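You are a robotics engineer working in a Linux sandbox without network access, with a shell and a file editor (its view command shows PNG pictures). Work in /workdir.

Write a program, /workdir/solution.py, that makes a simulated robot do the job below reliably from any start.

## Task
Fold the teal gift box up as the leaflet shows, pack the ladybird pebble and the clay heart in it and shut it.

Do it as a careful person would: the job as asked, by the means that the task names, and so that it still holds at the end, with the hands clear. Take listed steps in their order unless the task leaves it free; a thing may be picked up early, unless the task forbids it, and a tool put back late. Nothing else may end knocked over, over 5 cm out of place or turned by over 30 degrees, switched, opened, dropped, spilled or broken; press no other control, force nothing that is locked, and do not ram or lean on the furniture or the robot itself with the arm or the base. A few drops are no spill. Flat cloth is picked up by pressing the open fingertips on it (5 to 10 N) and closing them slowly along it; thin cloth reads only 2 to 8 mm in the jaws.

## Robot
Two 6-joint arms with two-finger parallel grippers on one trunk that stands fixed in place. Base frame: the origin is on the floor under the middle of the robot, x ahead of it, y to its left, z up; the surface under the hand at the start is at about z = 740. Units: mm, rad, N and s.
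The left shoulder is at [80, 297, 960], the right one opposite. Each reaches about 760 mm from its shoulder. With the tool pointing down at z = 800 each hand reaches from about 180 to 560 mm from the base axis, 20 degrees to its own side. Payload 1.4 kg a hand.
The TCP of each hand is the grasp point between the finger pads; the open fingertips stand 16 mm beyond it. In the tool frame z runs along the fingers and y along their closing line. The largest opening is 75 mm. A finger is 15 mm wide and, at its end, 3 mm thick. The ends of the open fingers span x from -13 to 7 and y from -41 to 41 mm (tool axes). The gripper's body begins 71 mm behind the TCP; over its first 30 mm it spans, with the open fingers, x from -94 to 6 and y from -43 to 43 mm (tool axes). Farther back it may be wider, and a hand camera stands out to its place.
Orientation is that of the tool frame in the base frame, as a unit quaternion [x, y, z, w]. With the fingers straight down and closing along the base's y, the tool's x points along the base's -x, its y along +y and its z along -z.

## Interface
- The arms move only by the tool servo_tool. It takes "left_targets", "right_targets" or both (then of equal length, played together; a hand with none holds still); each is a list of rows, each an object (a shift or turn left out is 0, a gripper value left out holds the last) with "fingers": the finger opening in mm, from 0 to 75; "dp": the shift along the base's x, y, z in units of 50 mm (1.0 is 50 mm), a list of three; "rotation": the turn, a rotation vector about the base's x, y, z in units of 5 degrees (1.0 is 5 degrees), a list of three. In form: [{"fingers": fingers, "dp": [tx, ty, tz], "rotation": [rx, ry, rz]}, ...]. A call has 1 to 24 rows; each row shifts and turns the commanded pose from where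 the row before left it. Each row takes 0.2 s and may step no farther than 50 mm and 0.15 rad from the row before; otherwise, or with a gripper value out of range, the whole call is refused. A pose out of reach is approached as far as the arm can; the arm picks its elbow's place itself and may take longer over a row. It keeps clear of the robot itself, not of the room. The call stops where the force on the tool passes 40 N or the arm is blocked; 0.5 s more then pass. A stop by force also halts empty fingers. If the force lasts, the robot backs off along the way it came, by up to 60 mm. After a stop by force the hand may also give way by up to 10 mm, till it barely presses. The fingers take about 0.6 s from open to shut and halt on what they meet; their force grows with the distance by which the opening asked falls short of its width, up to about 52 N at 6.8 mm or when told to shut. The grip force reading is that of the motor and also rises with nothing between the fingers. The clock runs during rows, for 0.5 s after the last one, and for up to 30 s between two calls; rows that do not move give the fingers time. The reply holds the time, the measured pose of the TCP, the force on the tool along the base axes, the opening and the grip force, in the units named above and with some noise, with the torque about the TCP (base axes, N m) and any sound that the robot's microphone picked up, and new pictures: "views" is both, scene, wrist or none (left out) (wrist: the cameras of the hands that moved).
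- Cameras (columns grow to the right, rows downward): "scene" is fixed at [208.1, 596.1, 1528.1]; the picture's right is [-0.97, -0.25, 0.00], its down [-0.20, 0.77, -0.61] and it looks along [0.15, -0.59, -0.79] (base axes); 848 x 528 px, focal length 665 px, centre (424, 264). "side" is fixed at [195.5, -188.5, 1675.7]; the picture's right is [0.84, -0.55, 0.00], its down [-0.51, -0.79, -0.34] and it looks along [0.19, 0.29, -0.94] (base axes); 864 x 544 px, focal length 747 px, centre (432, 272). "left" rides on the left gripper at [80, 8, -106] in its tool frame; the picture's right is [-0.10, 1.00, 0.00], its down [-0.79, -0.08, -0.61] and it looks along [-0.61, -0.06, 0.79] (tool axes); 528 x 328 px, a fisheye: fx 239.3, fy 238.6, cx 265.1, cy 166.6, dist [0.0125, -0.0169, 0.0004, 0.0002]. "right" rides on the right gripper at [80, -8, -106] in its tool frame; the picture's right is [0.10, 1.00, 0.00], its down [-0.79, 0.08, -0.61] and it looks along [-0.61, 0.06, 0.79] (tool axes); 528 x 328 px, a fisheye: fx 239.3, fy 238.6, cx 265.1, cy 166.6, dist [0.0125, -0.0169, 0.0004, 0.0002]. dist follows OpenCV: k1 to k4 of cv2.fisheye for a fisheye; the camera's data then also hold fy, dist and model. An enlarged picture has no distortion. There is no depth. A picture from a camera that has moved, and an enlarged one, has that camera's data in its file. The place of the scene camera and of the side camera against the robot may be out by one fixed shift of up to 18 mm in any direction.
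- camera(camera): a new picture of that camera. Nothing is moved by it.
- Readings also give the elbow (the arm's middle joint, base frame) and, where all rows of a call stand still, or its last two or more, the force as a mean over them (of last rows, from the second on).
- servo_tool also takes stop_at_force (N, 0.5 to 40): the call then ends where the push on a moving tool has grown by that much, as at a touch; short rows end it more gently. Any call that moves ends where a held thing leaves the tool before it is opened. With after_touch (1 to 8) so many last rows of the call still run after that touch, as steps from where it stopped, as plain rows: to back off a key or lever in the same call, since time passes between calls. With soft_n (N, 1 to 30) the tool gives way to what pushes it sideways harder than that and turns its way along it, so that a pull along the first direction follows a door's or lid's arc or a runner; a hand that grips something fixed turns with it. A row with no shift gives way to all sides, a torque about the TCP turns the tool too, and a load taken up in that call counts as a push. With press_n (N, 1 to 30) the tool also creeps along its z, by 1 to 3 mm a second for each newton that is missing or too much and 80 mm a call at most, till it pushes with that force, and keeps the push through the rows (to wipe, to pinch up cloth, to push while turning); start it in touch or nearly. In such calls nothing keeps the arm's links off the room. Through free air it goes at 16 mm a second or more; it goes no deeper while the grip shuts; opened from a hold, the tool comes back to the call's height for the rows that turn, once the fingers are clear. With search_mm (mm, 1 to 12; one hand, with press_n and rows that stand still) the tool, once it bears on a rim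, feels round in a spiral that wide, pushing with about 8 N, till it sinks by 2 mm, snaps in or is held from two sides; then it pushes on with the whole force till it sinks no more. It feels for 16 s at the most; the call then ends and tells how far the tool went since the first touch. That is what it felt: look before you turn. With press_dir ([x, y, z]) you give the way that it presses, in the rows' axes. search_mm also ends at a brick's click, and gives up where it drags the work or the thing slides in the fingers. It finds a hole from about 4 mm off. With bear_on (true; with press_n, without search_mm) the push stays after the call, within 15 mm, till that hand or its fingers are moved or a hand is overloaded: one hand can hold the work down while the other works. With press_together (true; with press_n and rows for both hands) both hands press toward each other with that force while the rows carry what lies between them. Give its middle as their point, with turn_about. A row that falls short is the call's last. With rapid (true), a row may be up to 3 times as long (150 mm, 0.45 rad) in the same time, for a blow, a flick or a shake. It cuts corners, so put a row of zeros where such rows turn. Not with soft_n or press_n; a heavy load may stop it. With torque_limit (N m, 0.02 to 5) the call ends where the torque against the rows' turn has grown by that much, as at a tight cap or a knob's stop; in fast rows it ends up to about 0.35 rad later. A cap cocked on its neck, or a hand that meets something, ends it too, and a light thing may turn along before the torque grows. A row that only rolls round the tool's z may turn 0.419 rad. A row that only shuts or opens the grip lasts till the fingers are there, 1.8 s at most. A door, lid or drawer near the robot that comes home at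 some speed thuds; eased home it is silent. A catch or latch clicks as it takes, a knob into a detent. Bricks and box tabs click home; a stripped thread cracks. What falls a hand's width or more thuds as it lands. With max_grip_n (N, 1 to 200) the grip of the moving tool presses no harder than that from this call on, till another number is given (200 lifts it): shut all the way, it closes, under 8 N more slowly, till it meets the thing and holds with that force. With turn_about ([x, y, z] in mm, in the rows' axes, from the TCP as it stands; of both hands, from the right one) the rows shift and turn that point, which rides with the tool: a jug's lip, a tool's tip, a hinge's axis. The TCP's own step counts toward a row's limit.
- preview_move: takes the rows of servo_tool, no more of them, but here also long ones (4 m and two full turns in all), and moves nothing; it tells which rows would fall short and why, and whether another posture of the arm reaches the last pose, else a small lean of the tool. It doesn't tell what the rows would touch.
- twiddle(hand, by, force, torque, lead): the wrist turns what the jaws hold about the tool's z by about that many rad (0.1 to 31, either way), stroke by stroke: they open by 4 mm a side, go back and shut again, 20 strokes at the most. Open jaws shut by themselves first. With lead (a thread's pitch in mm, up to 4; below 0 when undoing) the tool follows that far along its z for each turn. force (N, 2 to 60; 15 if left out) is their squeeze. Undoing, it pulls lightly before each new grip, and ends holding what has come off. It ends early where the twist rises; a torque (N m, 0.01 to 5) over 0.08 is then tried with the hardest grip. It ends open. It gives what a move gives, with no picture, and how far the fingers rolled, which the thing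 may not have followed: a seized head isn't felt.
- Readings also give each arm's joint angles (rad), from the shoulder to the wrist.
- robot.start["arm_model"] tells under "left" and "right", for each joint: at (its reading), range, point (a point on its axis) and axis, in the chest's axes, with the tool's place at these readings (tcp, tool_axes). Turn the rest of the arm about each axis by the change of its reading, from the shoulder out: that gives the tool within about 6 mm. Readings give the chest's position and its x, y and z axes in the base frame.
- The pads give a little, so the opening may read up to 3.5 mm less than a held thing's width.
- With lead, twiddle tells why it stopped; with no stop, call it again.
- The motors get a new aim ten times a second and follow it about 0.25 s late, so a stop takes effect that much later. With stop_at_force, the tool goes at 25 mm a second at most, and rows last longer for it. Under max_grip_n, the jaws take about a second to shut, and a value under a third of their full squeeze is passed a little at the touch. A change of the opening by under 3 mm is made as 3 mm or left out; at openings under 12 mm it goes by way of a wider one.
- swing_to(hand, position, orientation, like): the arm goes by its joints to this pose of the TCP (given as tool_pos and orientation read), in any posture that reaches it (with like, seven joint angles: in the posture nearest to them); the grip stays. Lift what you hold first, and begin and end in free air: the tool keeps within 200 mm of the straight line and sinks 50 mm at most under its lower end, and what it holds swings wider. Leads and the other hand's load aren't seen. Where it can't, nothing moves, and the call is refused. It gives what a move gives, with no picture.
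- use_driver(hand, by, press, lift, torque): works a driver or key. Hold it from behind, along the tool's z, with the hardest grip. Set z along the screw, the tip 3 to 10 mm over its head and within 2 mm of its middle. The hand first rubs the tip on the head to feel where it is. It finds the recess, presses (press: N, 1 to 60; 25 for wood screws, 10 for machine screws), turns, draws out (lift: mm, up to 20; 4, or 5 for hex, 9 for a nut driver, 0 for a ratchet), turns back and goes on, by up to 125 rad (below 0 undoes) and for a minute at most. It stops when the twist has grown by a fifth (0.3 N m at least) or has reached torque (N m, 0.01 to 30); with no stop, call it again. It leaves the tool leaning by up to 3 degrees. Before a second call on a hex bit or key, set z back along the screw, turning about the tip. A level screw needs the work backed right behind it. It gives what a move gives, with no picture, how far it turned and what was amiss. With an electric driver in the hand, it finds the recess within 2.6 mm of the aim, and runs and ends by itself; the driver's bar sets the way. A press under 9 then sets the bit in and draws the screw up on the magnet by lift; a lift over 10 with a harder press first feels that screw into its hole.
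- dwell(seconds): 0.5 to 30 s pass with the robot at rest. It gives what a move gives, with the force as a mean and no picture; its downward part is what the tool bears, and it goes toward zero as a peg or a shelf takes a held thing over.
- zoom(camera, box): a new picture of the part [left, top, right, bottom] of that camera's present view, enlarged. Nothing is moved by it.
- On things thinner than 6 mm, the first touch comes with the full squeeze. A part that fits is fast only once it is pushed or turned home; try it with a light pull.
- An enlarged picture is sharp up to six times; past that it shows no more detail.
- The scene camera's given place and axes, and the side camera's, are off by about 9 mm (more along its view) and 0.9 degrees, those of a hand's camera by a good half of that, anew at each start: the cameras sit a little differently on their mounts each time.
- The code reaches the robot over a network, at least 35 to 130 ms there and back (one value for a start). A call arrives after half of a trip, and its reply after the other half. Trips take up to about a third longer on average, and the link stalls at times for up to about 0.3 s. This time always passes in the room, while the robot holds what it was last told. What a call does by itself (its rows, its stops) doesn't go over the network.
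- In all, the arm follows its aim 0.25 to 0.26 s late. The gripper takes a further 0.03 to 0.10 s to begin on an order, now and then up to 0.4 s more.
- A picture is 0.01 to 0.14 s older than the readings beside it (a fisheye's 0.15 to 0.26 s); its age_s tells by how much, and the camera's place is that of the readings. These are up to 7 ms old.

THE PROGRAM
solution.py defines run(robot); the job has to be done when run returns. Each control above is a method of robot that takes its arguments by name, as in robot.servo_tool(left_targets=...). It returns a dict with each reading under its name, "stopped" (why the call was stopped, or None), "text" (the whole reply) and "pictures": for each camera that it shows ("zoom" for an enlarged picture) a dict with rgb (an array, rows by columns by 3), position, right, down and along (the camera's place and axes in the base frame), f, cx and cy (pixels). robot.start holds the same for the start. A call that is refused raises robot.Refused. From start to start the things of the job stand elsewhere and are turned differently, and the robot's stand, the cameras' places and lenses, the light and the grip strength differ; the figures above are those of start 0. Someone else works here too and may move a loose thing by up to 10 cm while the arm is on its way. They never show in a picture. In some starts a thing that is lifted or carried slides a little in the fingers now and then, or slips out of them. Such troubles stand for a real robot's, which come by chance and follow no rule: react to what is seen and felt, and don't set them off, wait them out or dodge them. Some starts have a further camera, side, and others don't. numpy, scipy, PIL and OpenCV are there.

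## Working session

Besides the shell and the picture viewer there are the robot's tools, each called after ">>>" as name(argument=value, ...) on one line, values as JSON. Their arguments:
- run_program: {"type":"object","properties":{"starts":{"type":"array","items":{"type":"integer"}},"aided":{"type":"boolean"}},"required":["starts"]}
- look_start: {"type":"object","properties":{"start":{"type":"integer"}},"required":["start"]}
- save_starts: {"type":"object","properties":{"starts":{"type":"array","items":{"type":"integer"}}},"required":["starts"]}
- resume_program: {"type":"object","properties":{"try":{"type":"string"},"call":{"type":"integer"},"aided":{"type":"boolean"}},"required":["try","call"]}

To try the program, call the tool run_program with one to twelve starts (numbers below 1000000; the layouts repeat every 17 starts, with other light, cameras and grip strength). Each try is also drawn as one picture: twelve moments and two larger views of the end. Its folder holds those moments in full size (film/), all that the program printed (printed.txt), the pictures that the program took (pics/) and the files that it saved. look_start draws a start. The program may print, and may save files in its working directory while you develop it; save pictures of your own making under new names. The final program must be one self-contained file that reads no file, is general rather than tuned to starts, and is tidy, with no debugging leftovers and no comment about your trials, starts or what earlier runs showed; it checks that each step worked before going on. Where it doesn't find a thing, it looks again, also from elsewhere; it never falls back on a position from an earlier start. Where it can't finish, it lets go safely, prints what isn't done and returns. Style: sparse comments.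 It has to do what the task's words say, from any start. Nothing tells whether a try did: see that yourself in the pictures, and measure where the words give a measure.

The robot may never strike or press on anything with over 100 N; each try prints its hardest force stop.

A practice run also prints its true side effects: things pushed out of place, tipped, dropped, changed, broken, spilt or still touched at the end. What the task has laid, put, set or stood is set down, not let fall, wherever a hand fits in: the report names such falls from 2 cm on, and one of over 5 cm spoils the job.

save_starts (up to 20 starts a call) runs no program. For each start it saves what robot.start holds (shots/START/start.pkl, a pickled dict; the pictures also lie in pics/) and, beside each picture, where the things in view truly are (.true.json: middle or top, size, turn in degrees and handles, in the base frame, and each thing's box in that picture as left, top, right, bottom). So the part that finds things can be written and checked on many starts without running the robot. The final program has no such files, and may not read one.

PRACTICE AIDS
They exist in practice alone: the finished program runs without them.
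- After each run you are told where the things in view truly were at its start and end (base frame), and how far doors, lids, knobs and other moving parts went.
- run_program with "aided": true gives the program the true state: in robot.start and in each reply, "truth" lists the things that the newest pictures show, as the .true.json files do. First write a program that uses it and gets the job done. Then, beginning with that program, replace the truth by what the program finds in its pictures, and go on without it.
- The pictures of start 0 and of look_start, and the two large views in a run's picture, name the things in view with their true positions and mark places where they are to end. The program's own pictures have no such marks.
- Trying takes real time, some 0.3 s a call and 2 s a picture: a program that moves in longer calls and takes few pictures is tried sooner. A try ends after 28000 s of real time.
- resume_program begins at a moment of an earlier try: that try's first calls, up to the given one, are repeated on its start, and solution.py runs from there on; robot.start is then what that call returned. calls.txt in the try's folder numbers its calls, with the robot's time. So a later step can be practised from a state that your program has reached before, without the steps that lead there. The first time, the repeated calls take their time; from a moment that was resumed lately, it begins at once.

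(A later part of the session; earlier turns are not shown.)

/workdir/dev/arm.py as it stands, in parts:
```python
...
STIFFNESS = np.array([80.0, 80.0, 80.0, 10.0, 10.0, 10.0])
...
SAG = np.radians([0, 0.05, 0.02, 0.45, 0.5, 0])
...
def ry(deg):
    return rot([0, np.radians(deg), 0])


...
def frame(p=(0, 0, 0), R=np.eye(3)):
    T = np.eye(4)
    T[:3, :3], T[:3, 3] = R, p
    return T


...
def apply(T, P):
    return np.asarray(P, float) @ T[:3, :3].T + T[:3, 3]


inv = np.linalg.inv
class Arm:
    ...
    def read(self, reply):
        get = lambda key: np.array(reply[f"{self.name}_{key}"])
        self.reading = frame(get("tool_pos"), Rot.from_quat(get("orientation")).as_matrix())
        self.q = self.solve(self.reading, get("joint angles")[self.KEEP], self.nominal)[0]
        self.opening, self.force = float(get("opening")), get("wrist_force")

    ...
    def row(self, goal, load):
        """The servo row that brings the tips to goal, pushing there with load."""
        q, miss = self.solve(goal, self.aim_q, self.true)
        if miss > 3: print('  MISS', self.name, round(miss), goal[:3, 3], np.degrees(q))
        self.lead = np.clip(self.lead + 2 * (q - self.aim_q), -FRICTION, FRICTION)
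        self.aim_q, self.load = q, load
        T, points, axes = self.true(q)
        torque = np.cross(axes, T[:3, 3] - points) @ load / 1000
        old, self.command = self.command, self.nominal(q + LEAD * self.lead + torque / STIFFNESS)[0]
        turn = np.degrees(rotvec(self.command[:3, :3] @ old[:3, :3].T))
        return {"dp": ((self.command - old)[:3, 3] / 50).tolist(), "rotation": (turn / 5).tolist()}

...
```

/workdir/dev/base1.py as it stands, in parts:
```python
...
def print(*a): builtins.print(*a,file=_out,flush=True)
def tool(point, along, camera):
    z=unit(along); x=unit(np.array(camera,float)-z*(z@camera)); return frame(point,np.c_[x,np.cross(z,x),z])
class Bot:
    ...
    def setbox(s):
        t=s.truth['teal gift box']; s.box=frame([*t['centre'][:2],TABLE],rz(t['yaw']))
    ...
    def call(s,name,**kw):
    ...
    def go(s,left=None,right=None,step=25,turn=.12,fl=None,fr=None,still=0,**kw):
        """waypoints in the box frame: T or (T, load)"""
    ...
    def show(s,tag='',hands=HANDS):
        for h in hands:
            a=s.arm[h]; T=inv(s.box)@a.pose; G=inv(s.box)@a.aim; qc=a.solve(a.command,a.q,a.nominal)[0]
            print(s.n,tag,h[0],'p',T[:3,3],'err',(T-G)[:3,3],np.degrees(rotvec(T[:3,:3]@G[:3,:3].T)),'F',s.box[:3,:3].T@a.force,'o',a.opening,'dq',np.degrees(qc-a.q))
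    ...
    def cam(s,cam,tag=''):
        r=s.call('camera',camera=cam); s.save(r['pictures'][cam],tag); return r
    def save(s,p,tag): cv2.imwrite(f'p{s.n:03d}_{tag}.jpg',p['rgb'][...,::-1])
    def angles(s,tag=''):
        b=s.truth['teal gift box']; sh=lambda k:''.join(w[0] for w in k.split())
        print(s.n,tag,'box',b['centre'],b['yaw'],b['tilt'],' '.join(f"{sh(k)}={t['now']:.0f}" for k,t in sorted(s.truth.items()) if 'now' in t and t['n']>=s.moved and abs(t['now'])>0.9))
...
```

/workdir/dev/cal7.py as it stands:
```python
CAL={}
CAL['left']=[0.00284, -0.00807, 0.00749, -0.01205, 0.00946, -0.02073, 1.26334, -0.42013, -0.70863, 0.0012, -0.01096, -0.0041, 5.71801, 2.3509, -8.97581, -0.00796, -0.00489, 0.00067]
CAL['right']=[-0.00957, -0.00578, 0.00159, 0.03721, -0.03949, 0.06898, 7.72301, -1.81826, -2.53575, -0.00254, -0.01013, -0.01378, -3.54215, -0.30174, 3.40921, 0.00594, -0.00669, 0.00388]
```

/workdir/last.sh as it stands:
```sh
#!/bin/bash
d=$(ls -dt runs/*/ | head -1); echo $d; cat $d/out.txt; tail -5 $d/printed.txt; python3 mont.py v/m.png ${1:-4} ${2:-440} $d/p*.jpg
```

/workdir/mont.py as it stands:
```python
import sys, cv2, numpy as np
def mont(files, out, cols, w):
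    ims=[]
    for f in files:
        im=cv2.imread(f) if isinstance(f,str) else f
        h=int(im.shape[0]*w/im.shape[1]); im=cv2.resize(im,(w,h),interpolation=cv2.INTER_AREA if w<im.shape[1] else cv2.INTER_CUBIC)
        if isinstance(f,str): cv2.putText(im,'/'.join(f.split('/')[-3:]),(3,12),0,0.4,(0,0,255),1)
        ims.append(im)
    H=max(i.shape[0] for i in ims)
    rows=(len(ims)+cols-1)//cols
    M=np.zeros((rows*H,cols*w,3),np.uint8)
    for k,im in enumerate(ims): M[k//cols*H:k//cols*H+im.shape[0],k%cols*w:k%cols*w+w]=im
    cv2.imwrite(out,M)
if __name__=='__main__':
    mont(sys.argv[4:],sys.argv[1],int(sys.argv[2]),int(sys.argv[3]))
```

```bash
cd /workdir; ./last.sh 4 400
```

```text
runs/006_start7/
4 t30 r p [217.3 -25.4   0.7] err [ 5.3 -0.4 -0.8] [ 0.1 -0.7 -0.4] F [5.5 0.6 5.3] o 0.0 dq [ 1.3  0.9  0.2 -1.3 -0.9  0.8]
5 f5 r p [210.6 -25.8   0.9] err [-1.4 -0.8 -0.6] [0.3 0.1 0.2] F [ 4.2 -0.2  3.8] o 0.0 dq [ 0.7  0.7  0.1 -0.9 -2.7  1. ]
6  box [364.0, -8.0, 741.0] -98.0 0 
7 f8 r p [209.8 -25.6   1. ] err [-2.2 -0.6 -0.5] [0.3 0.2 0.2] F [ 5.9 -0.7  2.6] o 0.0 dq [ 1.1  0.6  0.1 -1.3 -5.3  1.5]
8  box [364.0, -8.0, 741.0] -98.0 0 
9 f12 r p [190.8 -28.5   9.5] err [-21.2  -3.5   8. ] [-0.4  5.5  0.8] F [ 1.1 -1.  -0.1] o 0.0 dq [ 0.6  0.3 -0.2 -0.9 -3.6  1.2]
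10  box [365.0, -3.0, 741.0] -98.0 0 
13 t55 r p [215.1 -22.3   1.4] err [ 3.1  2.7 -1.1] [ 0.9 -0.6 -0.2] F [ 5.6  3.3 -0.3] o 0.0 dq [ 1.   0.4  0.4 -0.8  0.4  0.2]
14 f5 r p [207.5 -26.7   3.5] err [-4.5 -1.7  1. ] [0.4 0.5 0.8] F [0.5 0.2 0.6] o 0.0 dq [ 0.1  0.3  0.3 -0.5 -0.4  0.4]
15  box [365.0, -3.0, 741.0] -98.0 0 
16 f8 r p [202.4 -28.    7.8] err [-9.6 -3.   5.4] [0.2 2.3 0.6] F [ 1.6 -2.2  1.8] o 0.0 dq [ 0.3  0.3  0.1  0.1 -0.4  0.4]
17  box [365.0, -3.0, 741.0] -98.0 0 
18 f12 r p [195.4 -31.9  14.7] err [-16.6  -6.9  12.2] [-1.   4.8  0.6] F [1.8 0.3 0.1] o 0.0 dq [ 0.3  0.2 -0.  -0.1 -0.5  0.6]
19  box [365.0, -3.0, 741.0] -98.0 0 
23 a5 r p [209.6 -21.1  10.1] err [-2.   3.9 -0.9] [ 0.4  0.6 -0. ] F [ 5.9 -0.5 -2.4] o 0.0 dq [ 1.4 -1.1 -0.7 -2.9 -5.   2. ]
24  box [365.0, -3.0, 741.0] -98.0 0 riw=3 row=1 rwt=3
25 a10 r p [207.5 -21.3  21.3] err [-2.6  3.7 -0.8] [0.7 0.7 0. ] F [ 4.9  1.5 -3. ] o 0.0 dq [ 1.2 -0.7 -1.  -2.6 -4.9  1.9]
26  box [365.0, -3.0, 741.0] -98.0 0 riw=6 row=3 rwt=7
27 a15 r p [204.4 -21.4  31.5] err [-3.2  3.6 -1.4] [0.8 0.8 0. ] F [ 5.2  0.3 -1. ] o 0.0 dq [ 1.1 -0.6 -1.1 -2.4 -4.7  1.7]
28  box [365.0, -3.0, 741.0] -98.0 0 riw=10 row=4 rwt=10
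29 a20 r p [200.9 -21.5  41. ] err [-3.5  3.5 -2.5] [0.7 1.  0. ] F [ 5.1  0.7 -1.5] o 0.0 dq [ 1.2 -0.6 -1.2 -2.2 -4.3  1.8]
30  box [365.0, -3.0, 741.0] -98.0 0 riw=12 row=7 rwt=12
31 a30 r p [171.1 -15.9  62.2] err [-23.9   9.1  -1.3] [ 1.5  5.3 -0.3] F [ 1.2  1.3 -1.4] o 0.0 dq [ 0.3 -0.6 -0.4  0.2 -0.4  0.4]
32  box [365.0, -3.0, 741.0] -98.0 0 
33 a40 r p [160.2 -19.   78.5] err [-22.1   6.   -3.2] [ 1.2  5.  -0.2] F [ 1.3 -1.9 -2.1] o 0.0 dq [ 0.2 -0.3 -0.8  0.4  0.2  0.4]
34  box [365.0, -3.0, 741.0] -98.0 0 
35 a50 r p [147.4 -19.8  93.2] err [-19.2   5.2  -4.1] [1.  4.2 0. ] F [-0.1  0.5 -2.2] o 0.0 dq [ 0.1 -0.3 -0.6  0.3  0.3  0.5]
36  box [365.0, -3.0, 741.0] -98.0 0 
38  box [365.0, -3.0, 741.0] -98.0 0 
40  box [365.0, -3.0, 741.0] -98.0 0 
```

View /workdir/v/m.png

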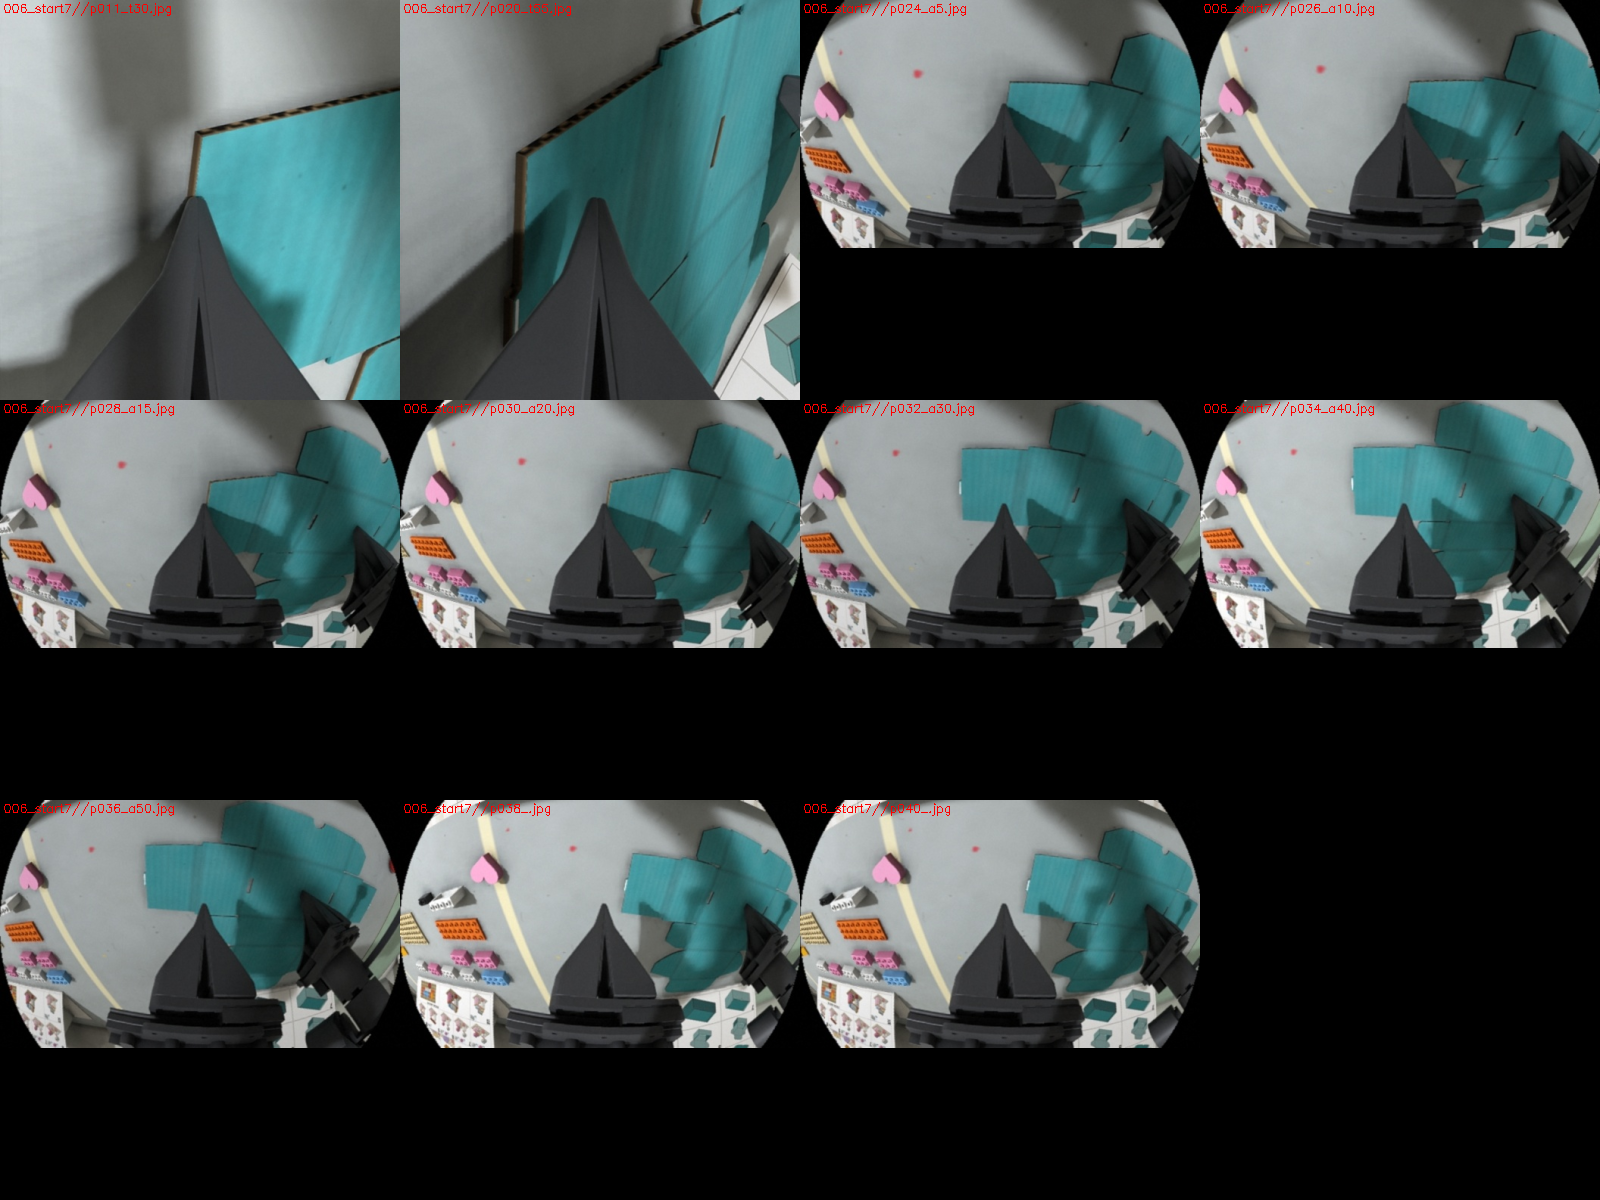

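```bash
cd /workdir; cat > dev/e3.py <<'E'
def main(b):
    H=lambda x,z:tool([x,0,z],[.5,0,-1],[0,-1,0])
    S=lambda x,z,t=0:tool([x,-25,z],[-np.sin(np.radians(t)),0,-np.cos(np.radians(t))],[0,-1,0])
    b.go(left=H(130,150),right=S(225,150),fl=0,fr=0)
    b.go(left=H(130,15),right=S(225,15))
    b.go(left=[H(130,3.5),(H(130,3.5),[0,0,-22])],step=5); b.show()
    for A in (30,45,60,75):
        b.go(right=[S(225,15,10),S(222,0,10),(S(222,0,10),[0,0,-1]),(S(212,0,10),[-2,0,-1]),(S(212,0,10),[-6,0,-.5])],step=8)
        P=[]
        for a in np.arange(5,A+1,5):
            r=np.radians(a); P.append((S(147.5+1.5+63*np.cos(r),63*np.sin(r),10),[-6*np.cos(r)-1.5*np.sin(r),0,-6*np.sin(r)+1.5*np.cos(r)]))
        b.go(right=P,step=10,views='wrist'); b.show(f'a{a}',['right']); b.save(b.last['pictures']['right'],f'a{a}'); b.angles()
        b.go(right=[P[-1][0],S(230,70,10)]); b.cam('right'); b.angles()
        b.call('dwell',seconds=5); b.call('camera',camera='right'); b.angles()
        if b.truth['right inner wall']['now']>1.5: break
    b.go(left=[H(130,3.5),H(130,60),H(-30,60),H(-30,3.5),(H(-30,3.5),[0,0,-25])],right=S(230,120),step=15)
    S=lambda y,z,t=10:tool([45,y,z],[0,np.sin(np.radians(t)),-np.cos(np.radians(t))],[1,0,0])
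    b.go(right=[S(-125,100),S(-125,15)])
    for A in (20,35,50,75):
        b.go(right=[S(-125,15),S(-120,0),(S(-120,0),[0,0,-1]),(S(-111.5,0),[0,2,-1]),(S(-111.5,0),[0,8,-.5])],step=8)
        P=[]
        for a in np.arange(5,A+1,5):
            r=np.radians(a); P.append((S(-49-1.5-61*np.cos(r),61*np.sin(r)),[0,8*np.cos(r)+2*np.sin(r),-8*np.sin(r)+2*np.cos(r)]))
        b.go(right=P,step=10,views='wrist'); b.show(f'a{a}',['right']); b.save(b.last['pictures']['right'],f'a{a}'); b.angles()
        b.go(right=[P[-1][0],S(-130,70)]); b.cam('right'); b.angles()
        b.call('dwell',seconds=5); b.call('camera',camera='right'); b.angles()
        if b.truth['front wall']['now']>2.5: break
E
cat dev/arm.py dev/base1.py dev/cal7.py dev/e3.py > solution.py
```

```text
(no output)
```

>>> run_program(starts=[7], aided=true)

```text
start 7: the program ran to its end; ended at 119 s after 54 calls; force stops 0; side effects: gift box is still touched; picture: runs/007_start7/film.png
truly, at the start (base frame, mm): teal gift box middle [364.0, -8.0, 741.0], turned -98.0 degrees; ladybird pebble middle [286.0, 249.0, 751.0], turned -126.0 degrees; teal gift box inside top [368.0, -8.0, 743.0], turned -98.0 degrees; clay heart middle [290.0, -398.0, 748.0], turned -104.0 degrees; teal gift box right inner wall middle [340.0, -187.0, 741.0], turned to -0.0 degrees (shut 90.0, open 0.0); teal gift box right wall top middle [345.0, -154.0, 741.0], turned to -0.0 degrees (shut 90.0, open 0.0); teal gift box right outer wall middle [349.0, -121.0, 741.0], turned to -0.0 degrees (shut 90.0, open 0.0); teal gift box right back ear middle [428.0, -118.0, 741.0], turned to 0.0 degrees (shut 90.0, open 0.0); teal gift box right lid wing middle [507.0, -122.0, 741.0], turned to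 0.0 degrees (shut 90.0, open 0.0); teal gift box right front ear middle [273.0, -98.0, 741.0], turned to -0.0 degrees (shut 90.0, open 0.0); teal gift box left front ear middle [300.0, 103.0, 741.0], turned to -0.0 degrees (shut 90.0, open 0.0); teal gift box front wall middle [286.0, 3.0, 741.0], turned to 0.0 degrees (shut 90.0, open 0.0); teal gift box back wall middle [443.0, -18.0, 741.0], turned to -0.0 degrees (shut 90.0, open 0.0); teal gift box left outer wall middle [379.0, 105.0, 741.0], turned to -0.0 degrees (shut 90.0, open 0.0); teal gift box left wall top middle [384.0, 139.0, 741.0], turned to -0.0 degrees (shut 90.0, open 0.0); teal gift box lid middle [520.0, -28.0, 741.0], turned to -0.0 degrees (shut 90.0, open 0.0)
truly, at the end (base frame, mm): teal gift box middle [366.0, -7.0, 741.0], turned -97.0 degrees; ladybird pebble middle [286.0, 249.0, 751.0], turned -126.0 degrees; teal gift box inside top [370.0, -8.0, 743.0], turned -97.0 degrees; clay heart middle [290.0, -398.0, 748.0], turned -104.0 degrees; teal gift box left outer wall middle [379.0, 106.0, 742.0], turned to 0.0 degrees (shut 90.0, open 0.0); teal gift box back wall middle [446.0, -16.0, 742.0], turned to 0.0 degrees (shut 90.0, open 0.0); teal gift box front wall middle [288.0, 2.0, 741.0], turned to 0.0 degrees (shut 90.0, open 0.0); teal gift box left back ear middle [455.0, 84.0, 742.0], turned to 0.0 degrees (shut 90.0, open 0.0); teal gift box left front ear middle [301.0, 102.0, 742.0], turned to 0.0 degrees (shut 90.0, open 0.0); teal gift box left wall top middle [383.0, 140.0, 742.0], turned to -0.0 degrees (shut 90.0, open 0.0); teal gift box right front ear middle [277.0, -99.0, 742.0], turned to 0.0 degrees (shut 90.0, open 0.0); teal gift box left inner wall middle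 [387.0, 172.0, 742.0], turned to -0.0 degrees (shut 90.0, open 0.0); teal gift box right outer wall middle [353.0, -121.0, 742.0], turned to 0.1 degrees (shut 90.0, open 0.0); teal gift box right back ear middle [432.0, -117.0, 742.0], turned to 0.0 degrees (shut 90.0, open 0.0); teal gift box lid middle [523.0, -25.0, 742.0], turned to -0.0 degrees (shut 90.0, open 0.0); teal gift box left lid wing middle [533.0, 68.0, 742.0], turned to -0.0 degrees (shut 90.0, open 0.0)
truly, parts that move: teal gift box right inner wall turns from 90 (shut) to 0 (open) degrees: -0 at the start, -0.5 to 59.8 on the way, 26.7 at the end; teal gift box right wall top turns from 90 (shut) to 0 (open) degrees: -0 at the start, -0 to 15.4 on the way, 4.4 at the end; teal gift box right outer wall turns from 90 (shut) to 0 (open) degrees: -0 at the start, -0.1 to 0.1 on the way, 0.1 at the end; teal gift box right back ear turns from 90 (shut) to 0 (open) degrees: 0 at the start, 0 to 0 on the way, 0 at the end; teal gift box right lid wing turns from 90 (shut) to 0 (open) degrees: 0 at the start, 0 to 0 on the way, 0 at the end; teal gift box right front ear turns from 90 (shut) to 0 (open) degrees: -0 at the start, -0 to -0 on the way, 0 at the end; teal gift box left front ear turns from 90 (shut) to 0 (open) degrees: -0 at the start, -0 to -0 on the way, 0 at the end; teal gift box front wall turns from 90 (shut) to 0 (open) degrees: 0 at the start, 0 to 0.5 on the way, 0 at the end
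```

```bash
cd /workdir; ./last.sh 4 400
```

```text
runs/007_start7/
3  l p [124.8  -1.6  -2.1] err [-5.2 -1.6 -5.6] [-0.   1.3  0.3] F [-0.6 -1.  22.7] o 0.0 dq [ 0.3  8.   3.9  4.3  9.8 -2.2]
3  r p [224.9 -25.   16.1] err [-0.1 -0.   1.1] [ 0.2  0.1 -0. ] F [ 0.6 -0.1  1.6] o 0.0 dq [ 0.2  0.7  0.3 -0.4  0.3  0.3]
5 a30 r p [184.6 -20.3  35.2] err [-19.    4.7   3.7] [0.6 4.2 0.3] F [ 2.3  0.4 -2.3] o 0.0 dq [ 0.3 -0.5 -0.2 -1.  -1.4  0.8]
5  box [364.0, -8.0, 742.0] -98.0 0 
7  box [364.0, -8.0, 742.0] -98.0 0 
9  box [364.0, -8.0, 742.0] -98.0 0 
11 a45 r p [174.  -17.6  45.2] err [-19.5   7.4   0.6] [1.  4.4 0. ] F [ 0.5  0.2 -2.2] o 0.0 dq [ 0.3 -0.8 -0.2  0.2 -0.3  0.4]
11  box [364.0, -8.0, 742.0] -98.0 0 
13  box [364.0, -8.0, 742.0] -98.0 0 
15  box [364.0, -8.0, 742.0] -98.0 0 
17 a60 r p [165.4 -20.6  52.4] err [-15.1   4.4  -2.1] [0.6 3.6 0.2] F [ 2.7 -1.6 -1.5] o 0.0 dq [ 0.4 -0.6 -0.4  0.3  0.5  0.5]
17  box [364.0, -8.0, 742.0] -98.0 0 
19  box [364.0, -8.0, 742.0] -98.0 0 
21  box [364.0, -8.0, 742.0] -98.0 0 
23 a75 r p [167.4 -23.8  59.5] err [ 2.1  1.2 -1.4] [ 0.2 -0.7  0. ] F [ 4.5 -0.4  3.6] o 0.0 dq [ 0.7  0.5  0.  -2.3 -1.7  0.9]
23  box [364.0, -8.0, 742.0] -98.0 0 riw=60 rwt=15
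25  box [364.0, -8.0, 742.0] -98.0 0 riw=27 rwt=4
27  box [364.0, -8.0, 742.0] -98.0 0 riw=27 rwt=4
32 a20 r p [ 37.6 -70.5  27.7] err [-7.4 37.3  6.9] [ 8.3  1.1 -0.4] F [-0.9 -1.7 -4.5] o 0.0 dq [-0.3 -0.9 -0.3  0.1  0.3 -0.4]
32  box [366.0, -7.0, 741.0] -97.0 0 rwt=4
34  box [366.0, -7.0, 741.0] -97.0 0 
36  box [366.0, -7.0, 741.0] -97.0 0 
38 a35 r p [ 39.1 -65.3  37.2] err [-5.9 35.2  2.2] [ 7.3  1.  -0.4] F [-0.2 -0.1 -3. ] o 0.0 dq [-0.  -0.9 -0.3  0.4  0.1 -0.1]
38  box [366.0, -7.0, 741.0] -97.0 0 riw=27 rwt=4
40  box [366.0, -7.0, 741.0] -97.0 0 
42  box [366.0, -7.0, 741.0] -97.0 0 
44 a50 r p [ 40.2 -61.2  44.7] err [-4.8 28.5 -2. ] [ 6.   0.8 -0.5] F [ 1.9 -3.3 -2.1] o 0.0 dq [-0.2 -0.7 -0.3  0.4 -0.4 -0.4]
44  box [366.0, -7.0, 741.0] -97.0 0 riw=27 rwt=4
46  box [366.0, -7.0, 741.0] -97.0 0 
48  box [366.0, -7.0, 741.0] -97.0 0 
50 a75 r p [ 43.1 -53.   52. ] err [-1.9 13.3 -6.9] [ 2.6  0.5 -0. ] F [ 3.1 -1.8  0.7] o 0.0 dq [-0.3  0.5 -0.5  0.3 -0.6 -0.1]
50  box [366.0, -7.0, 741.0] -97.0 0 riw=27 rwt=4
52  box [366.0, -7.0, 741.0] -97.0 0 
54  box [366.0, -7.0, 741.0] -97.0 0 
```

View /workdir/v/m.png

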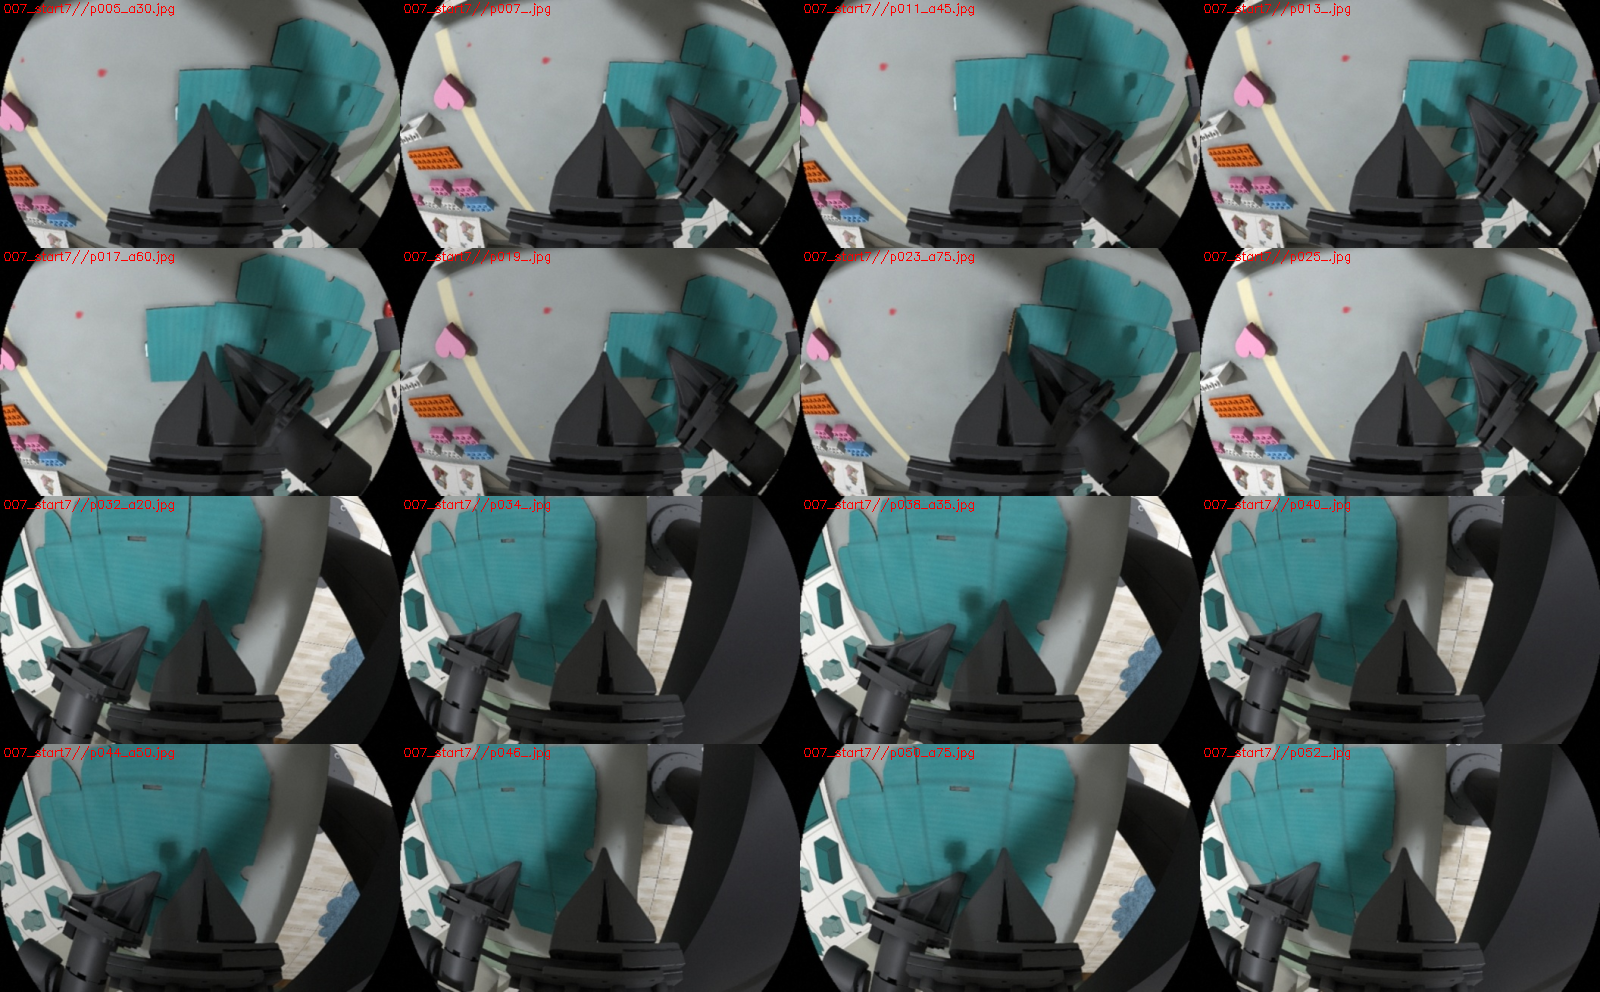

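```bash
cd /workdir
python3 - <<'E'
s=open('dev/arm.py').read()
s=s.replace("torque / STIFFNESS)[0]","torque * (1 / STIFFNESS + SAG))[0]")
open('dev/arm.py','w').write(s)
E
cat > dev/e3.py <<'E'
def main(b):
    H=lambda x,z:tool([x,10,z],[.6,0,-1],[0,-1,0])
    b.go(left=H(105,150),right=tool([230,-25,150],[0,0,-1],[0,-1,0]),fl=0,fr=0)
    b.go(left=H(105,15))
    b.go(left=[H(105,4),(H(105,4),[0,0,-20])],step=5); b.show()
    kinds={'outer':(0,[0,-1,0],[0,2.7,0]),'inner':(75,[0,-1,0],[0,-37.5,0]),'innercorner':(75,[-.4,-1,0],[5,-37.5,0]),'outercorner':(0,[-1,-1,0],[5,2.4,0]),'camedge':(0,[-1,-.3,0],[5.5,1,0])}
    for kind,(o,cam,c) in kinds.items():
      for t in ((-8,0,8,16) if o==0 else (5,12)):
        res=[]
        for fn in (3,5,8):
            S=lambda x,z:frame([x,-28,z],ry(t))@tool([0,0,0],[0,0,-1],cam)@frame(-np.array(c))
            b.setbox()
            b.go(right=[S(225,30),S(218,8)],fr=o)
            b.go(right=[S(217,0),(S(217,0),[0,0,-2]),(S(211,0),[-2,0,-2]),(S(211,0),[-fn,0,-2])],step=8)
            x0=apply(inv(b.box)@b.arm['right'].pose,c)
            P=[]
            for a in (4,8,12,16):
                r=np.radians(a); P.append((S(148+63*np.cos(r),63*np.sin(r)),[-fn*np.cos(r),0,-fn*np.sin(r)+a/16]))
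            b.go(right=P,step=10,still=2,views='wrist')
            res.append(f"{fn}N x0 {x0[0]:.1f} z0 {x0[2]:.1f}: {b.truth['right inner wall']['now']+b.truth['right wall top']['now']+2*b.truth['right outer wall']['now']:.0f}")
            b.go(right=[S(211,17),S(222,20)])
        print(kind,t,res)
E
cat dev/arm.py dev/base1.py dev/cal7.py dev/e3.py > solution.py
```

```text
(no output)
```

>>> run_program(starts=[7], aided=true)

```text
start 7: the program ran to its end; ended at 280 s after 195 calls; force stops 0; side effects: gift box right side is still touched; picture: runs/008_start7/film.png
truly, at the start (base frame, mm): teal gift box middle [364.0, -8.0, 741.0], turned -98.0 degrees; ladybird pebble middle [286.0, 249.0, 751.0], turned -126.0 degrees; teal gift box inside top [368.0, -8.0, 743.0], turned -98.0 degrees; clay heart middle [290.0, -398.0, 748.0], turned -104.0 degrees; teal gift box right inner wall middle [340.0, -187.0, 741.0], turned to -0.0 degrees (shut 90.0, open 0.0); teal gift box right wall top middle [345.0, -154.0, 741.0], turned to -0.0 degrees (shut 90.0, open 0.0); teal gift box right outer wall middle [349.0, -121.0, 741.0], turned to -0.0 degrees (shut 90.0, open 0.0); teal gift box right back ear middle [428.0, -118.0, 741.0], turned to 0.0 degrees (shut 90.0, open 0.0); teal gift box right lid wing middle [507.0, -122.0, 741.0], turned to 0.0 degrees (shut 90.0, open 0.0); teal gift box right front ear middle [273.0, -98.0, 741.0], turned to -0.0 degrees (shut 90.0, open 0.0); teal gift box left front ear middle [300.0, 103.0, 741.0], turned to -0.0 degrees (shut 90.0, open 0.0); teal gift box front wall middle [286.0, 3.0, 741.0], turned to 0.0 degrees (shut 90.0, open 0.0); teal gift box back wall middle [443.0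, -18.0, 741.0], turned to -0.0 degrees (shut 90.0, open 0.0); teal gift box left outer wall middle [379.0, 105.0, 741.0], turned to -0.0 degrees (shut 90.0, open 0.0); teal gift box left wall top middle [384.0, 139.0, 741.0], turned to -0.0 degrees (shut 90.0, open 0.0); teal gift box lid middle [520.0, -28.0, 741.0], turned to -0.0 degrees (shut 90.0, open 0.0)
truly, at the end (base frame, mm): teal gift box middle [367.0, -6.0, 742.0], turned -99.0 degrees; ladybird pebble middle [286.0, 249.0, 751.0], turned -126.0 degrees; teal gift box inside top [371.0, -7.0, 743.0], turned -99.0 degrees; clay heart middle [290.0, -398.0, 748.0], turned -104.0 degrees; teal gift box right outer wall middle [349.0, -119.0, 741.0], turned to -0.0 degrees (shut 90.0, open 0.0); teal gift box right wall top middle [344.0, -152.0, 741.0], turned to 0.2 degrees (shut 90.0, open 0.0); teal gift box right inner wall middle [339.0, -185.0, 742.0], turned to -0.1 degrees (shut 90.0, open 0.0); teal gift box right back ear middle [428.0, -118.0, 742.0], turned to 0.0 degrees (shut 90.0, open 0.0); teal gift box right front ear middle [274.0, -94.0, 742.0], turned to 0.0 degrees (shut 90.0, open 0.0); teal gift box back wall middle [446.0, -18.0, 742.0], turned to 0.0 degrees (shut 90.0, open 0.0); teal gift box front wall middle [289.0, 6.0, 742.0], turned to 0.0 degrees (shut 90.0, open 0.0); teal gift box right lid wing middle [508.0, -124.0, 742.0], turned to 0.0 degrees (shut 90.0, open 0.0); teal gift box lid middle [523.0, -31.0, 742.0], turned to -0.0 degrees (shut 90.0, open 0.0); teal gift box left back ear middle [460.0, 82.0, 742.0], turned to -0.0 degrees (shut 90.0, open 0.0); teal gift box left outer wall middle [385.0, 107.0, 742.0], turned to 0.0 degrees (shut 90.0, open 0.0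); teal gift box left front ear middle [306.0, 106.0, 742.0], turned to -0.0 degrees (shut 90.0, open 0.0)
truly, parts that move: teal gift box right inner wall turns from 90 (shut) to 0 (open) degrees: -0 at the start, -0.2 to 7 on the way, -0.1 at the end; teal gift box right wall top turns from 90 (shut) to 0 (open) degrees: -0 at the start, -0 to 7.7 on the way, 0.2 at the end; teal gift box right outer wall turns from 90 (shut) to 0 (open) degrees: -0 at the start, -0 to -0 on the way, -0 at the end; teal gift box right back ear turns from 90 (shut) to 0 (open) degrees: 0 at the start, 0 to 0 on the way, 0 at the end; teal gift box right lid wing turns from 90 (shut) to 0 (open) degrees: 0 at the start, 0 to 0 on the way, 0 at the end; teal gift box right front ear turns from 90 (shut) to 0 (open) degrees: -0 at the start, -0 to -0 on the way, 0 at the end; teal gift box left front ear turns from 90 (shut) to 0 (open) degrees: -0 at the start, -0 to -0 on the way, -0 at the end; teal gift box front wall turns from 90 (shut) to 0 (open) degrees: 0 at the start, 0 to 0 on the way, 0 at the end
```

```bash
cd /workdir; ./last.sh 4 400 2>/dev/null
```

```text
runs/008_start7/
3  l p [100.8   8.8  -1.4] err [-4.2 -1.2 -5.4] [-0.1  1.6  0.3] F [-0.7  0.8 20.6] o 0.0 dq [ 0.2  7.4  4.2  3.9 10.6 -2.4]
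3  r p [230.2 -26.  148.4] err [ 0.2 -1.  -1.6] [-0.1 -0.1  0.1] F [-1.7  3.7  0.9] o 0.0 dq [ 0.1 -0.4  0.1 -0.1  0.2  0.3]
outer -8 ['3N x0 208.9 z0 -0.1: 14', '5N x0 208.2 z0 -0.3: 14', '8N x0 207.3 z0 -0.0: 14']
outer 0 ['3N x0 208.6 z0 -0.1: 15', '5N x0 207.8 z0 0.5: 14', '8N x0 207.1 z0 0.2: 14']
outer 8 ['3N x0 207.9 z0 0.8: 14', '5N x0 207.5 z0 0.6: 14', '8N x0 206.7 z0 0.9: 13']
outer 16 ['3N x0 209.1 z0 1.3: 2', '5N x0 208.3 z0 1.5: 14', '8N x0 207.7 z0 1.3: 13']
inner 5 ['3N x0 211.0 z0 -0.0: 13', '5N x0 208.8 z0 0.1: 13', '8N x0 207.8 z0 0.1: 12']
inner 12 ['3N x0 209.5 z0 0.6: 13', '5N x0 208.6 z0 0.7: 13', '8N x0 207.7 z0 0.5: 13']
innercorner 5 ['3N x0 209.5 z0 0.5: 12', '5N x0 208.8 z0 0.6: 12', '8N x0 207.8 z0 0.5: 12']
innercorner 12 ['3N x0 210.3 z0 1.3: 12', '5N x0 208.7 z0 1.4: 12', '8N x0 208.0 z0 1.2: 11']
outercorner -8 ['3N x0 209.2 z0 -0.1: 14', '5N x0 208.5 z0 0.0: 13', '8N x0 207.5 z0 0.2: 13']
outercorner 0 ['3N x0 208.9 z0 0.2: 14', '5N x0 208.3 z0 0.3: 13', '8N x0 207.6 z0 0.4: 12']
outercorner 8 ['3N x0 216.4 z0 1.4: 0', '5N x0 208.3 z0 1.9: 12', '8N x0 207.4 z0 1.8: 11']
outercorner 16 ['3N x0 216.9 z0 2.6: 1', '5N x0 205.6 z0 3.7: 0', '8N x0 186.7 z0 8.5: 0']
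camedge -8 ['3N x0 209.3 z0 -0.2: 12', '5N x0 208.4 z0 -0.1: 13', '8N x0 207.5 z0 0.1: 12']
camedge 0 ['3N x0 217.0 z0 -0.1: 12', '5N x0 208.4 z0 0.2: 13', '8N x0 207.3 z0 0.5: 12']
camedge 8 ['3N x0 217.3 z0 1.5: 1', '5N x0 207.7 z0 1.8: 11', '8N x0 207.9 z0 2.5: 11']
camedge 16 ['3N x0 217.9 z0 3.0: 1', '5N x0 214.5 z0 3.7: 1', '8N x0 189.5 z0 9.7: 0']
```

```bash
cd /workdir
cat > dev/e3.py <<'E'
def main(b):
    H=lambda x,z:tool([x,38,z],[.6,0,-1],[0,-1,0])
    S=lambda y,z,t=0:tool([45,y,z],[-.15*0,np.sin(np.radians(t)),-np.cos(np.radians(t))],[1,0,0])
    b.go(left=H(-70,150),right=S(-125,150),fl=0,fr=0)
    b.go(left=H(-70,15),right=S(-125,15))
    b.go(left=[H(-70,4),(H(-70,4),[0,0,-22])],step=5)
    b.go(right=[S(-120,8),S(-119,0),(S(-119,0),[0,0,-2]),(S(-112.7,0),[0,2,-2]),(S(-112.7,0),[0,6,-2])],step=8)
    P=[]
    for a in np.arange(5,61,5):
        r=np.radians(a); ft=min(2,a/6); P.append((S(-49-2.7-61*np.cos(r),61*np.sin(r)),[0,6*np.cos(r)+ft*np.sin(r),-6*np.sin(r)+ft*np.cos(r)]))
    b.go(right=P,step=10,still=2,views='wrist'); b.show(f'a{a}',['right']); b.save(b.last['pictures']['right'],f'a{a}'); b.angles()
    b.go(right=[P[-1][0],S(-130,60)]); b.cam('right'); b.angles()
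    def W(a):
        r=np.radians(a)
        if a<=90: return S(-49-61*np.cos(r)-5,61*np.sin(r)-10)
        return S(-49-51*np.cos(r)-4*np.sin(r),1.5+51*np.sin(r)-1.5*np.cos(r))
    for A in (75,90,90,105,120,135,150,165,176):
        b.setbox(); a0=max(15,b.truth['front wall']['now']-10)
        b.go(right=W(a0)); b.go(right=[W(a) for a in np.linspace(a0,A,int((A-a0)/8))],still=2,views='wrist'); b.show(f'A{A}',['right']); b.angles()
        b.go(right=[W(a) for a in np.linspace(A,a0,int((A-a0)/8))],still=2,views='wrist'); b.angles('   rest');  b.save(b.last['pictures']['right'],f'A{A}')
    for i in range(3): b.call('dwell',seconds=20); b.call('camera',camera='right'); b.angles()
E
cat dev/arm.py dev/base1.py dev/cal7.py dev/e3.py > solution.py
```

```text
(no output)
```

>>> run_program(starts=[7], aided=true)

```text
start 7: the program ran to its end; ended at 148 s after 40 calls; force stops 0; side effects: gift box is still touched; picture: runs/009_start7/film.png
truly, at the start (base frame, mm): teal gift box middle [364.0, -8.0, 741.0], turned -98.0 degrees; ladybird pebble middle [286.0, 249.0, 751.0], turned -126.0 degrees; teal gift box inside top [368.0, -8.0, 743.0], turned -98.0 degrees; clay heart middle [290.0, -398.0, 748.0], turned -104.0 degrees; teal gift box right inner wall middle [340.0, -187.0, 741.0], turned to -0.0 degrees (shut 90.0, open 0.0); teal gift box right wall top middle [345.0, -154.0, 741.0], turned to -0.0 degrees (shut 90.0, open 0.0); teal gift box right outer wall middle [349.0, -121.0, 741.0], turned to -0.0 degrees (shut 90.0, open 0.0); teal gift box right back ear middle [428.0, -118.0, 741.0], turned to 0.0 degrees (shut 90.0, open 0.0); teal gift box right lid wing middle [507.0, -122.0, 741.0], turned to 0.0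 degrees (shut 90.0, open 0.0); teal gift box right front ear middle [273.0, -98.0, 741.0], turned to -0.0 degrees (shut 90.0, open 0.0); teal gift box left front ear middle [300.0, 103.0, 741.0], turned to -0.0 degrees (shut 90.0, open 0.0); teal gift box front wall middle [286.0, 3.0, 741.0], turned to 0.0 degrees (shut 90.0, open 0.0); teal gift box back wall middle [443.0, -18.0, 741.0], turned to -0.0 degrees (shut 90.0, open 0.0); teal gift box left outer wall middle [379.0, 105.0, 741.0], turned to -0.0 degrees (shut 90.0, open 0.0); teal gift box left wall top middle [384.0, 139.0, 741.0], turned to -0.0 degrees (shut 90.0, open 0.0); teal gift box lid middle [520.0, -28.0, 741.0], turned to -0.0 degrees (shut 90.0, open 0.0)
truly, at the end (base frame, mm): teal gift box middle [369.0, -11.0, 742.0], turned -94.0 degrees; ladybird pebble middle [286.0, 249.0, 751.0], turned -126.0 degrees; teal gift box inside top [373.0, -11.0, 743.0], turned -94.0 degrees; clay heart middle [290.0, -398.0, 748.0], turned -104.0 degrees; teal gift box left back ear middle [454.0, 84.0, 742.0], turned to 0.0 degrees (shut 90.0, open 0.0); teal gift box left outer wall middle [377.0, 103.0, 742.0], turned to 0.0 degrees (shut 90.0, open 0.0); teal gift box front wall middle [290.0, -5.0, 742.0], turned to 1.0 degrees (shut 90.0, open 0.0); teal gift box right front ear middle [284.0, -106.0, 742.0], turned to 0.0 degrees (shut 90.0, open 0.0); teal gift box left wall top middle [380.0, 137.0, 742.0], turned to -0.0 degrees (shut 90.0, open 0.0); teal gift box back wall middle [448.0, -17.0, 741.0], turned to 0.0 degrees (shut 90.0, open 0.0); teal gift box left inner wall middle [382.0, 169.0, 742.0], turned to -0.0 degrees (shut 90.0, open 0.0); teal gift box left lid wing middle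 [532.0, 72.0, 741.0], turned to 0.0 degrees (shut 90.0, open 0.0); teal gift box left front ear middle [298.0, 96.0, 742.0], turned to 0.0 degrees (shut 90.0, open 0.0); teal gift box right outer wall middle [361.0, -125.0, 742.0], turned to -0.0 degrees (shut 90.0, open 0.0); teal gift box lid middle [526.0, -22.0, 742.0], turned to -0.0 degrees (shut 90.0, open 0.0); teal gift box right wall top middle [358.0, -158.0, 742.0], turned to -0.0 degrees (shut 90.0, open 0.0)
truly, parts that move: teal gift box right inner wall turns from 90 (shut) to 0 (open) degrees: -0 at the start, -0 to -0 on the way, -0 at the end; teal gift box right wall top turns from 90 (shut) to 0 (open) degrees: -0 at the start, -0 to -0 on the way, -0 at the end; teal gift box right outer wall turns from 90 (shut) to 0 (open) degrees: -0 at the start, -0 to -0 on the way, -0 at the end; teal gift box right back ear turns from 90 (shut) to 0 (open) degrees: 0 at the start, 0 to 0 on the way, 0 at the end; teal gift box right lid wing turns from 90 (shut) to 0 (open) degrees: 0 at the start, 0 to 0 on the way, 0 at the end; teal gift box right front ear turns from 90 (shut) to 0 (open) degrees: -0 at the start, -0 to -0 on the way, 0 at the end; teal gift box left front ear turns from 90 (shut) to 0 (open) degrees: -0 at the start, -0 to -0 on the way, 0 at the end; teal gift box front wall turns from 90 (shut) to 0 (open) degrees: 0 at the start, 0 to 1 on the way, 1 at the end
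```

```bash
cd /workdir; ./last.sh 4 400 2>/dev/null
```

```text
runs/009_start7/
5 a60 r p [ 38.8 -55.6  49.2] err [-6.2 26.6 -3.6] [5.8 1.2 0.2] F [ 0.5 -0.3 -0.6] o 0.0 dq [-0.3 -0.1 -0.6  0.4 -0.1 -0.3]
5  box [369.0, -11.0, 742.0] -94.0 0 fw=1
7  box [369.0, -11.0, 742.0] -94.0 0 fw=1
9 A75 r p [ 43.8 -68.4  50.9] err [-1.2  1.4  2. ] [0.2 0.1 0.1] F [ 2.1 -2.1  1.1] o 0.0 dq [-0.2  0.5 -0.1  0.1  0.1 -0.1]
9  box [369.0, -11.0, 742.0] -94.0 0 fw=1
10    rest box [369.0, -11.0, 742.0] -94.0 0 fw=1
12 A90 r p [ 45.3 -53.6  52.4] err [0.3 0.4 1.4] [-0. -0.  0.] F [ 2.4 -1.9  0.7] o 0.0 dq [-0.1  0.5 -0.3  0.   0.3 -0.2]
12  box [369.0, -11.0, 742.0] -94.0 0 fw=1
13    rest box [369.0, -11.0, 742.0] -94.0 0 fw=1
15 A90 r p [ 45.3 -53.   52.8] err [0.3 1.  1.8] [0.2 0.2 0. ] F [ 3.9 -2.9  1.2] o 0.0 dq [-0.1  0.8 -0.6  0.4  0.2 -0.1]
15  box [369.0, -11.0, 742.0] -94.0 0 fw=1
16    rest box [369.0, -11.0, 742.0] -94.0 0 fw=1
18 A105 r p [ 45.5 -38.8  53.1] err [0.5 0.8 1.9] [ 0.2  0.2 -0. ] F [ 2.5 -2.7  0.8] o 0.0 dq [-0.1  0.8 -0.6  0.3  0.2 -0.2]
18  box [369.0, -11.0, 742.0] -94.0 0 fw=1
19    rest box [369.0, -11.0, 742.0] -94.0 0 fw=1
21 A120 r p [ 45.5 -26.7  48.6] err [0.5 0.3 2.2] [ 0.2  0.1 -0. ] F [ 3.2 -2.1  0.7] o 0.0 dq [-0.2  0.8 -0.6  0.3  0.2 -0.3]
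21  box [369.0, -11.0, 742.0] -94.0 0 fw=1
22    rest box [369.0, -11.0, 742.0] -94.0 0 fw=1
24 A135 r p [ 43.6 -13.4  40.9] err [-1.4  2.3  2.3] [ 0.4  0.5 -0.2] F [ 2.3 -2.5  0.1] o 0.0 dq [-0.1  0.7 -0.3 -0.   0.2 -0.3]
24  box [369.0, -11.0, 742.0] -94.0 0 fw=1
25    rest box [369.0, -11.0, 742.0] -94.0 0 fw=1
27 A150 r p [43.5 -6.  31. ] err [-1.5  0.9  2.7] [0.3 0.5 0.2] F [ 2.7 -2.2  1.7] o 0.0 dq [-0.2  0.9 -0.6 -0.2  0.4 -0.1]
27  box [369.0, -11.0, 742.0] -94.0 0 fw=1
28    rest box [369.0, -11.0, 742.0] -94.0 0 fw=1
30 A165 r p [44.5  1.2 18. ] err [-0.5  2.   1.8] [0.1 0.2 0.1] F [ 2.5 -3.1  0.2] o 0.0 dq [-0.   0.5 -0.2 -0.5  0.3  0. ]
30  box [369.0, -11.0, 742.0] -94.0 0 fw=1
31    rest box [369.0, -11.0, 742.0] -94.0 0 fw=1
33 A176 r p [44.5  2.7  9.2] err [-0.5  1.1  2.6] [ 0.1  0.2 -0.1] F [ 2.7 -2.5  1.5] o 0.0 dq [-0.1  0.7 -0.3 -0.6  0.3 -0.3]
33  box [369.0, -11.0, 742.0] -94.0 0 fw=1
34    rest box [369.0, -11.0, 742.0] -94.0 0 fw=1
36  box [369.0, -11.0, 742.0] -94.0 0 fw=1
38  box [369.0, -11.0, 742.0] -94.0 0 fw=1
40  box [369.0, -11.0, 742.0] -94.0 0 fw=1
```

```bash
cd /workdir; sed -i 's/H(-70,/H(24,/g; s/tool(\[45,y,z\]/tool([22,y,z]/' dev/e3.py; cat dev/arm.py dev/base1.py dev/cal7.py dev/e3.py > solution.py
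```

```text
(no output)
```

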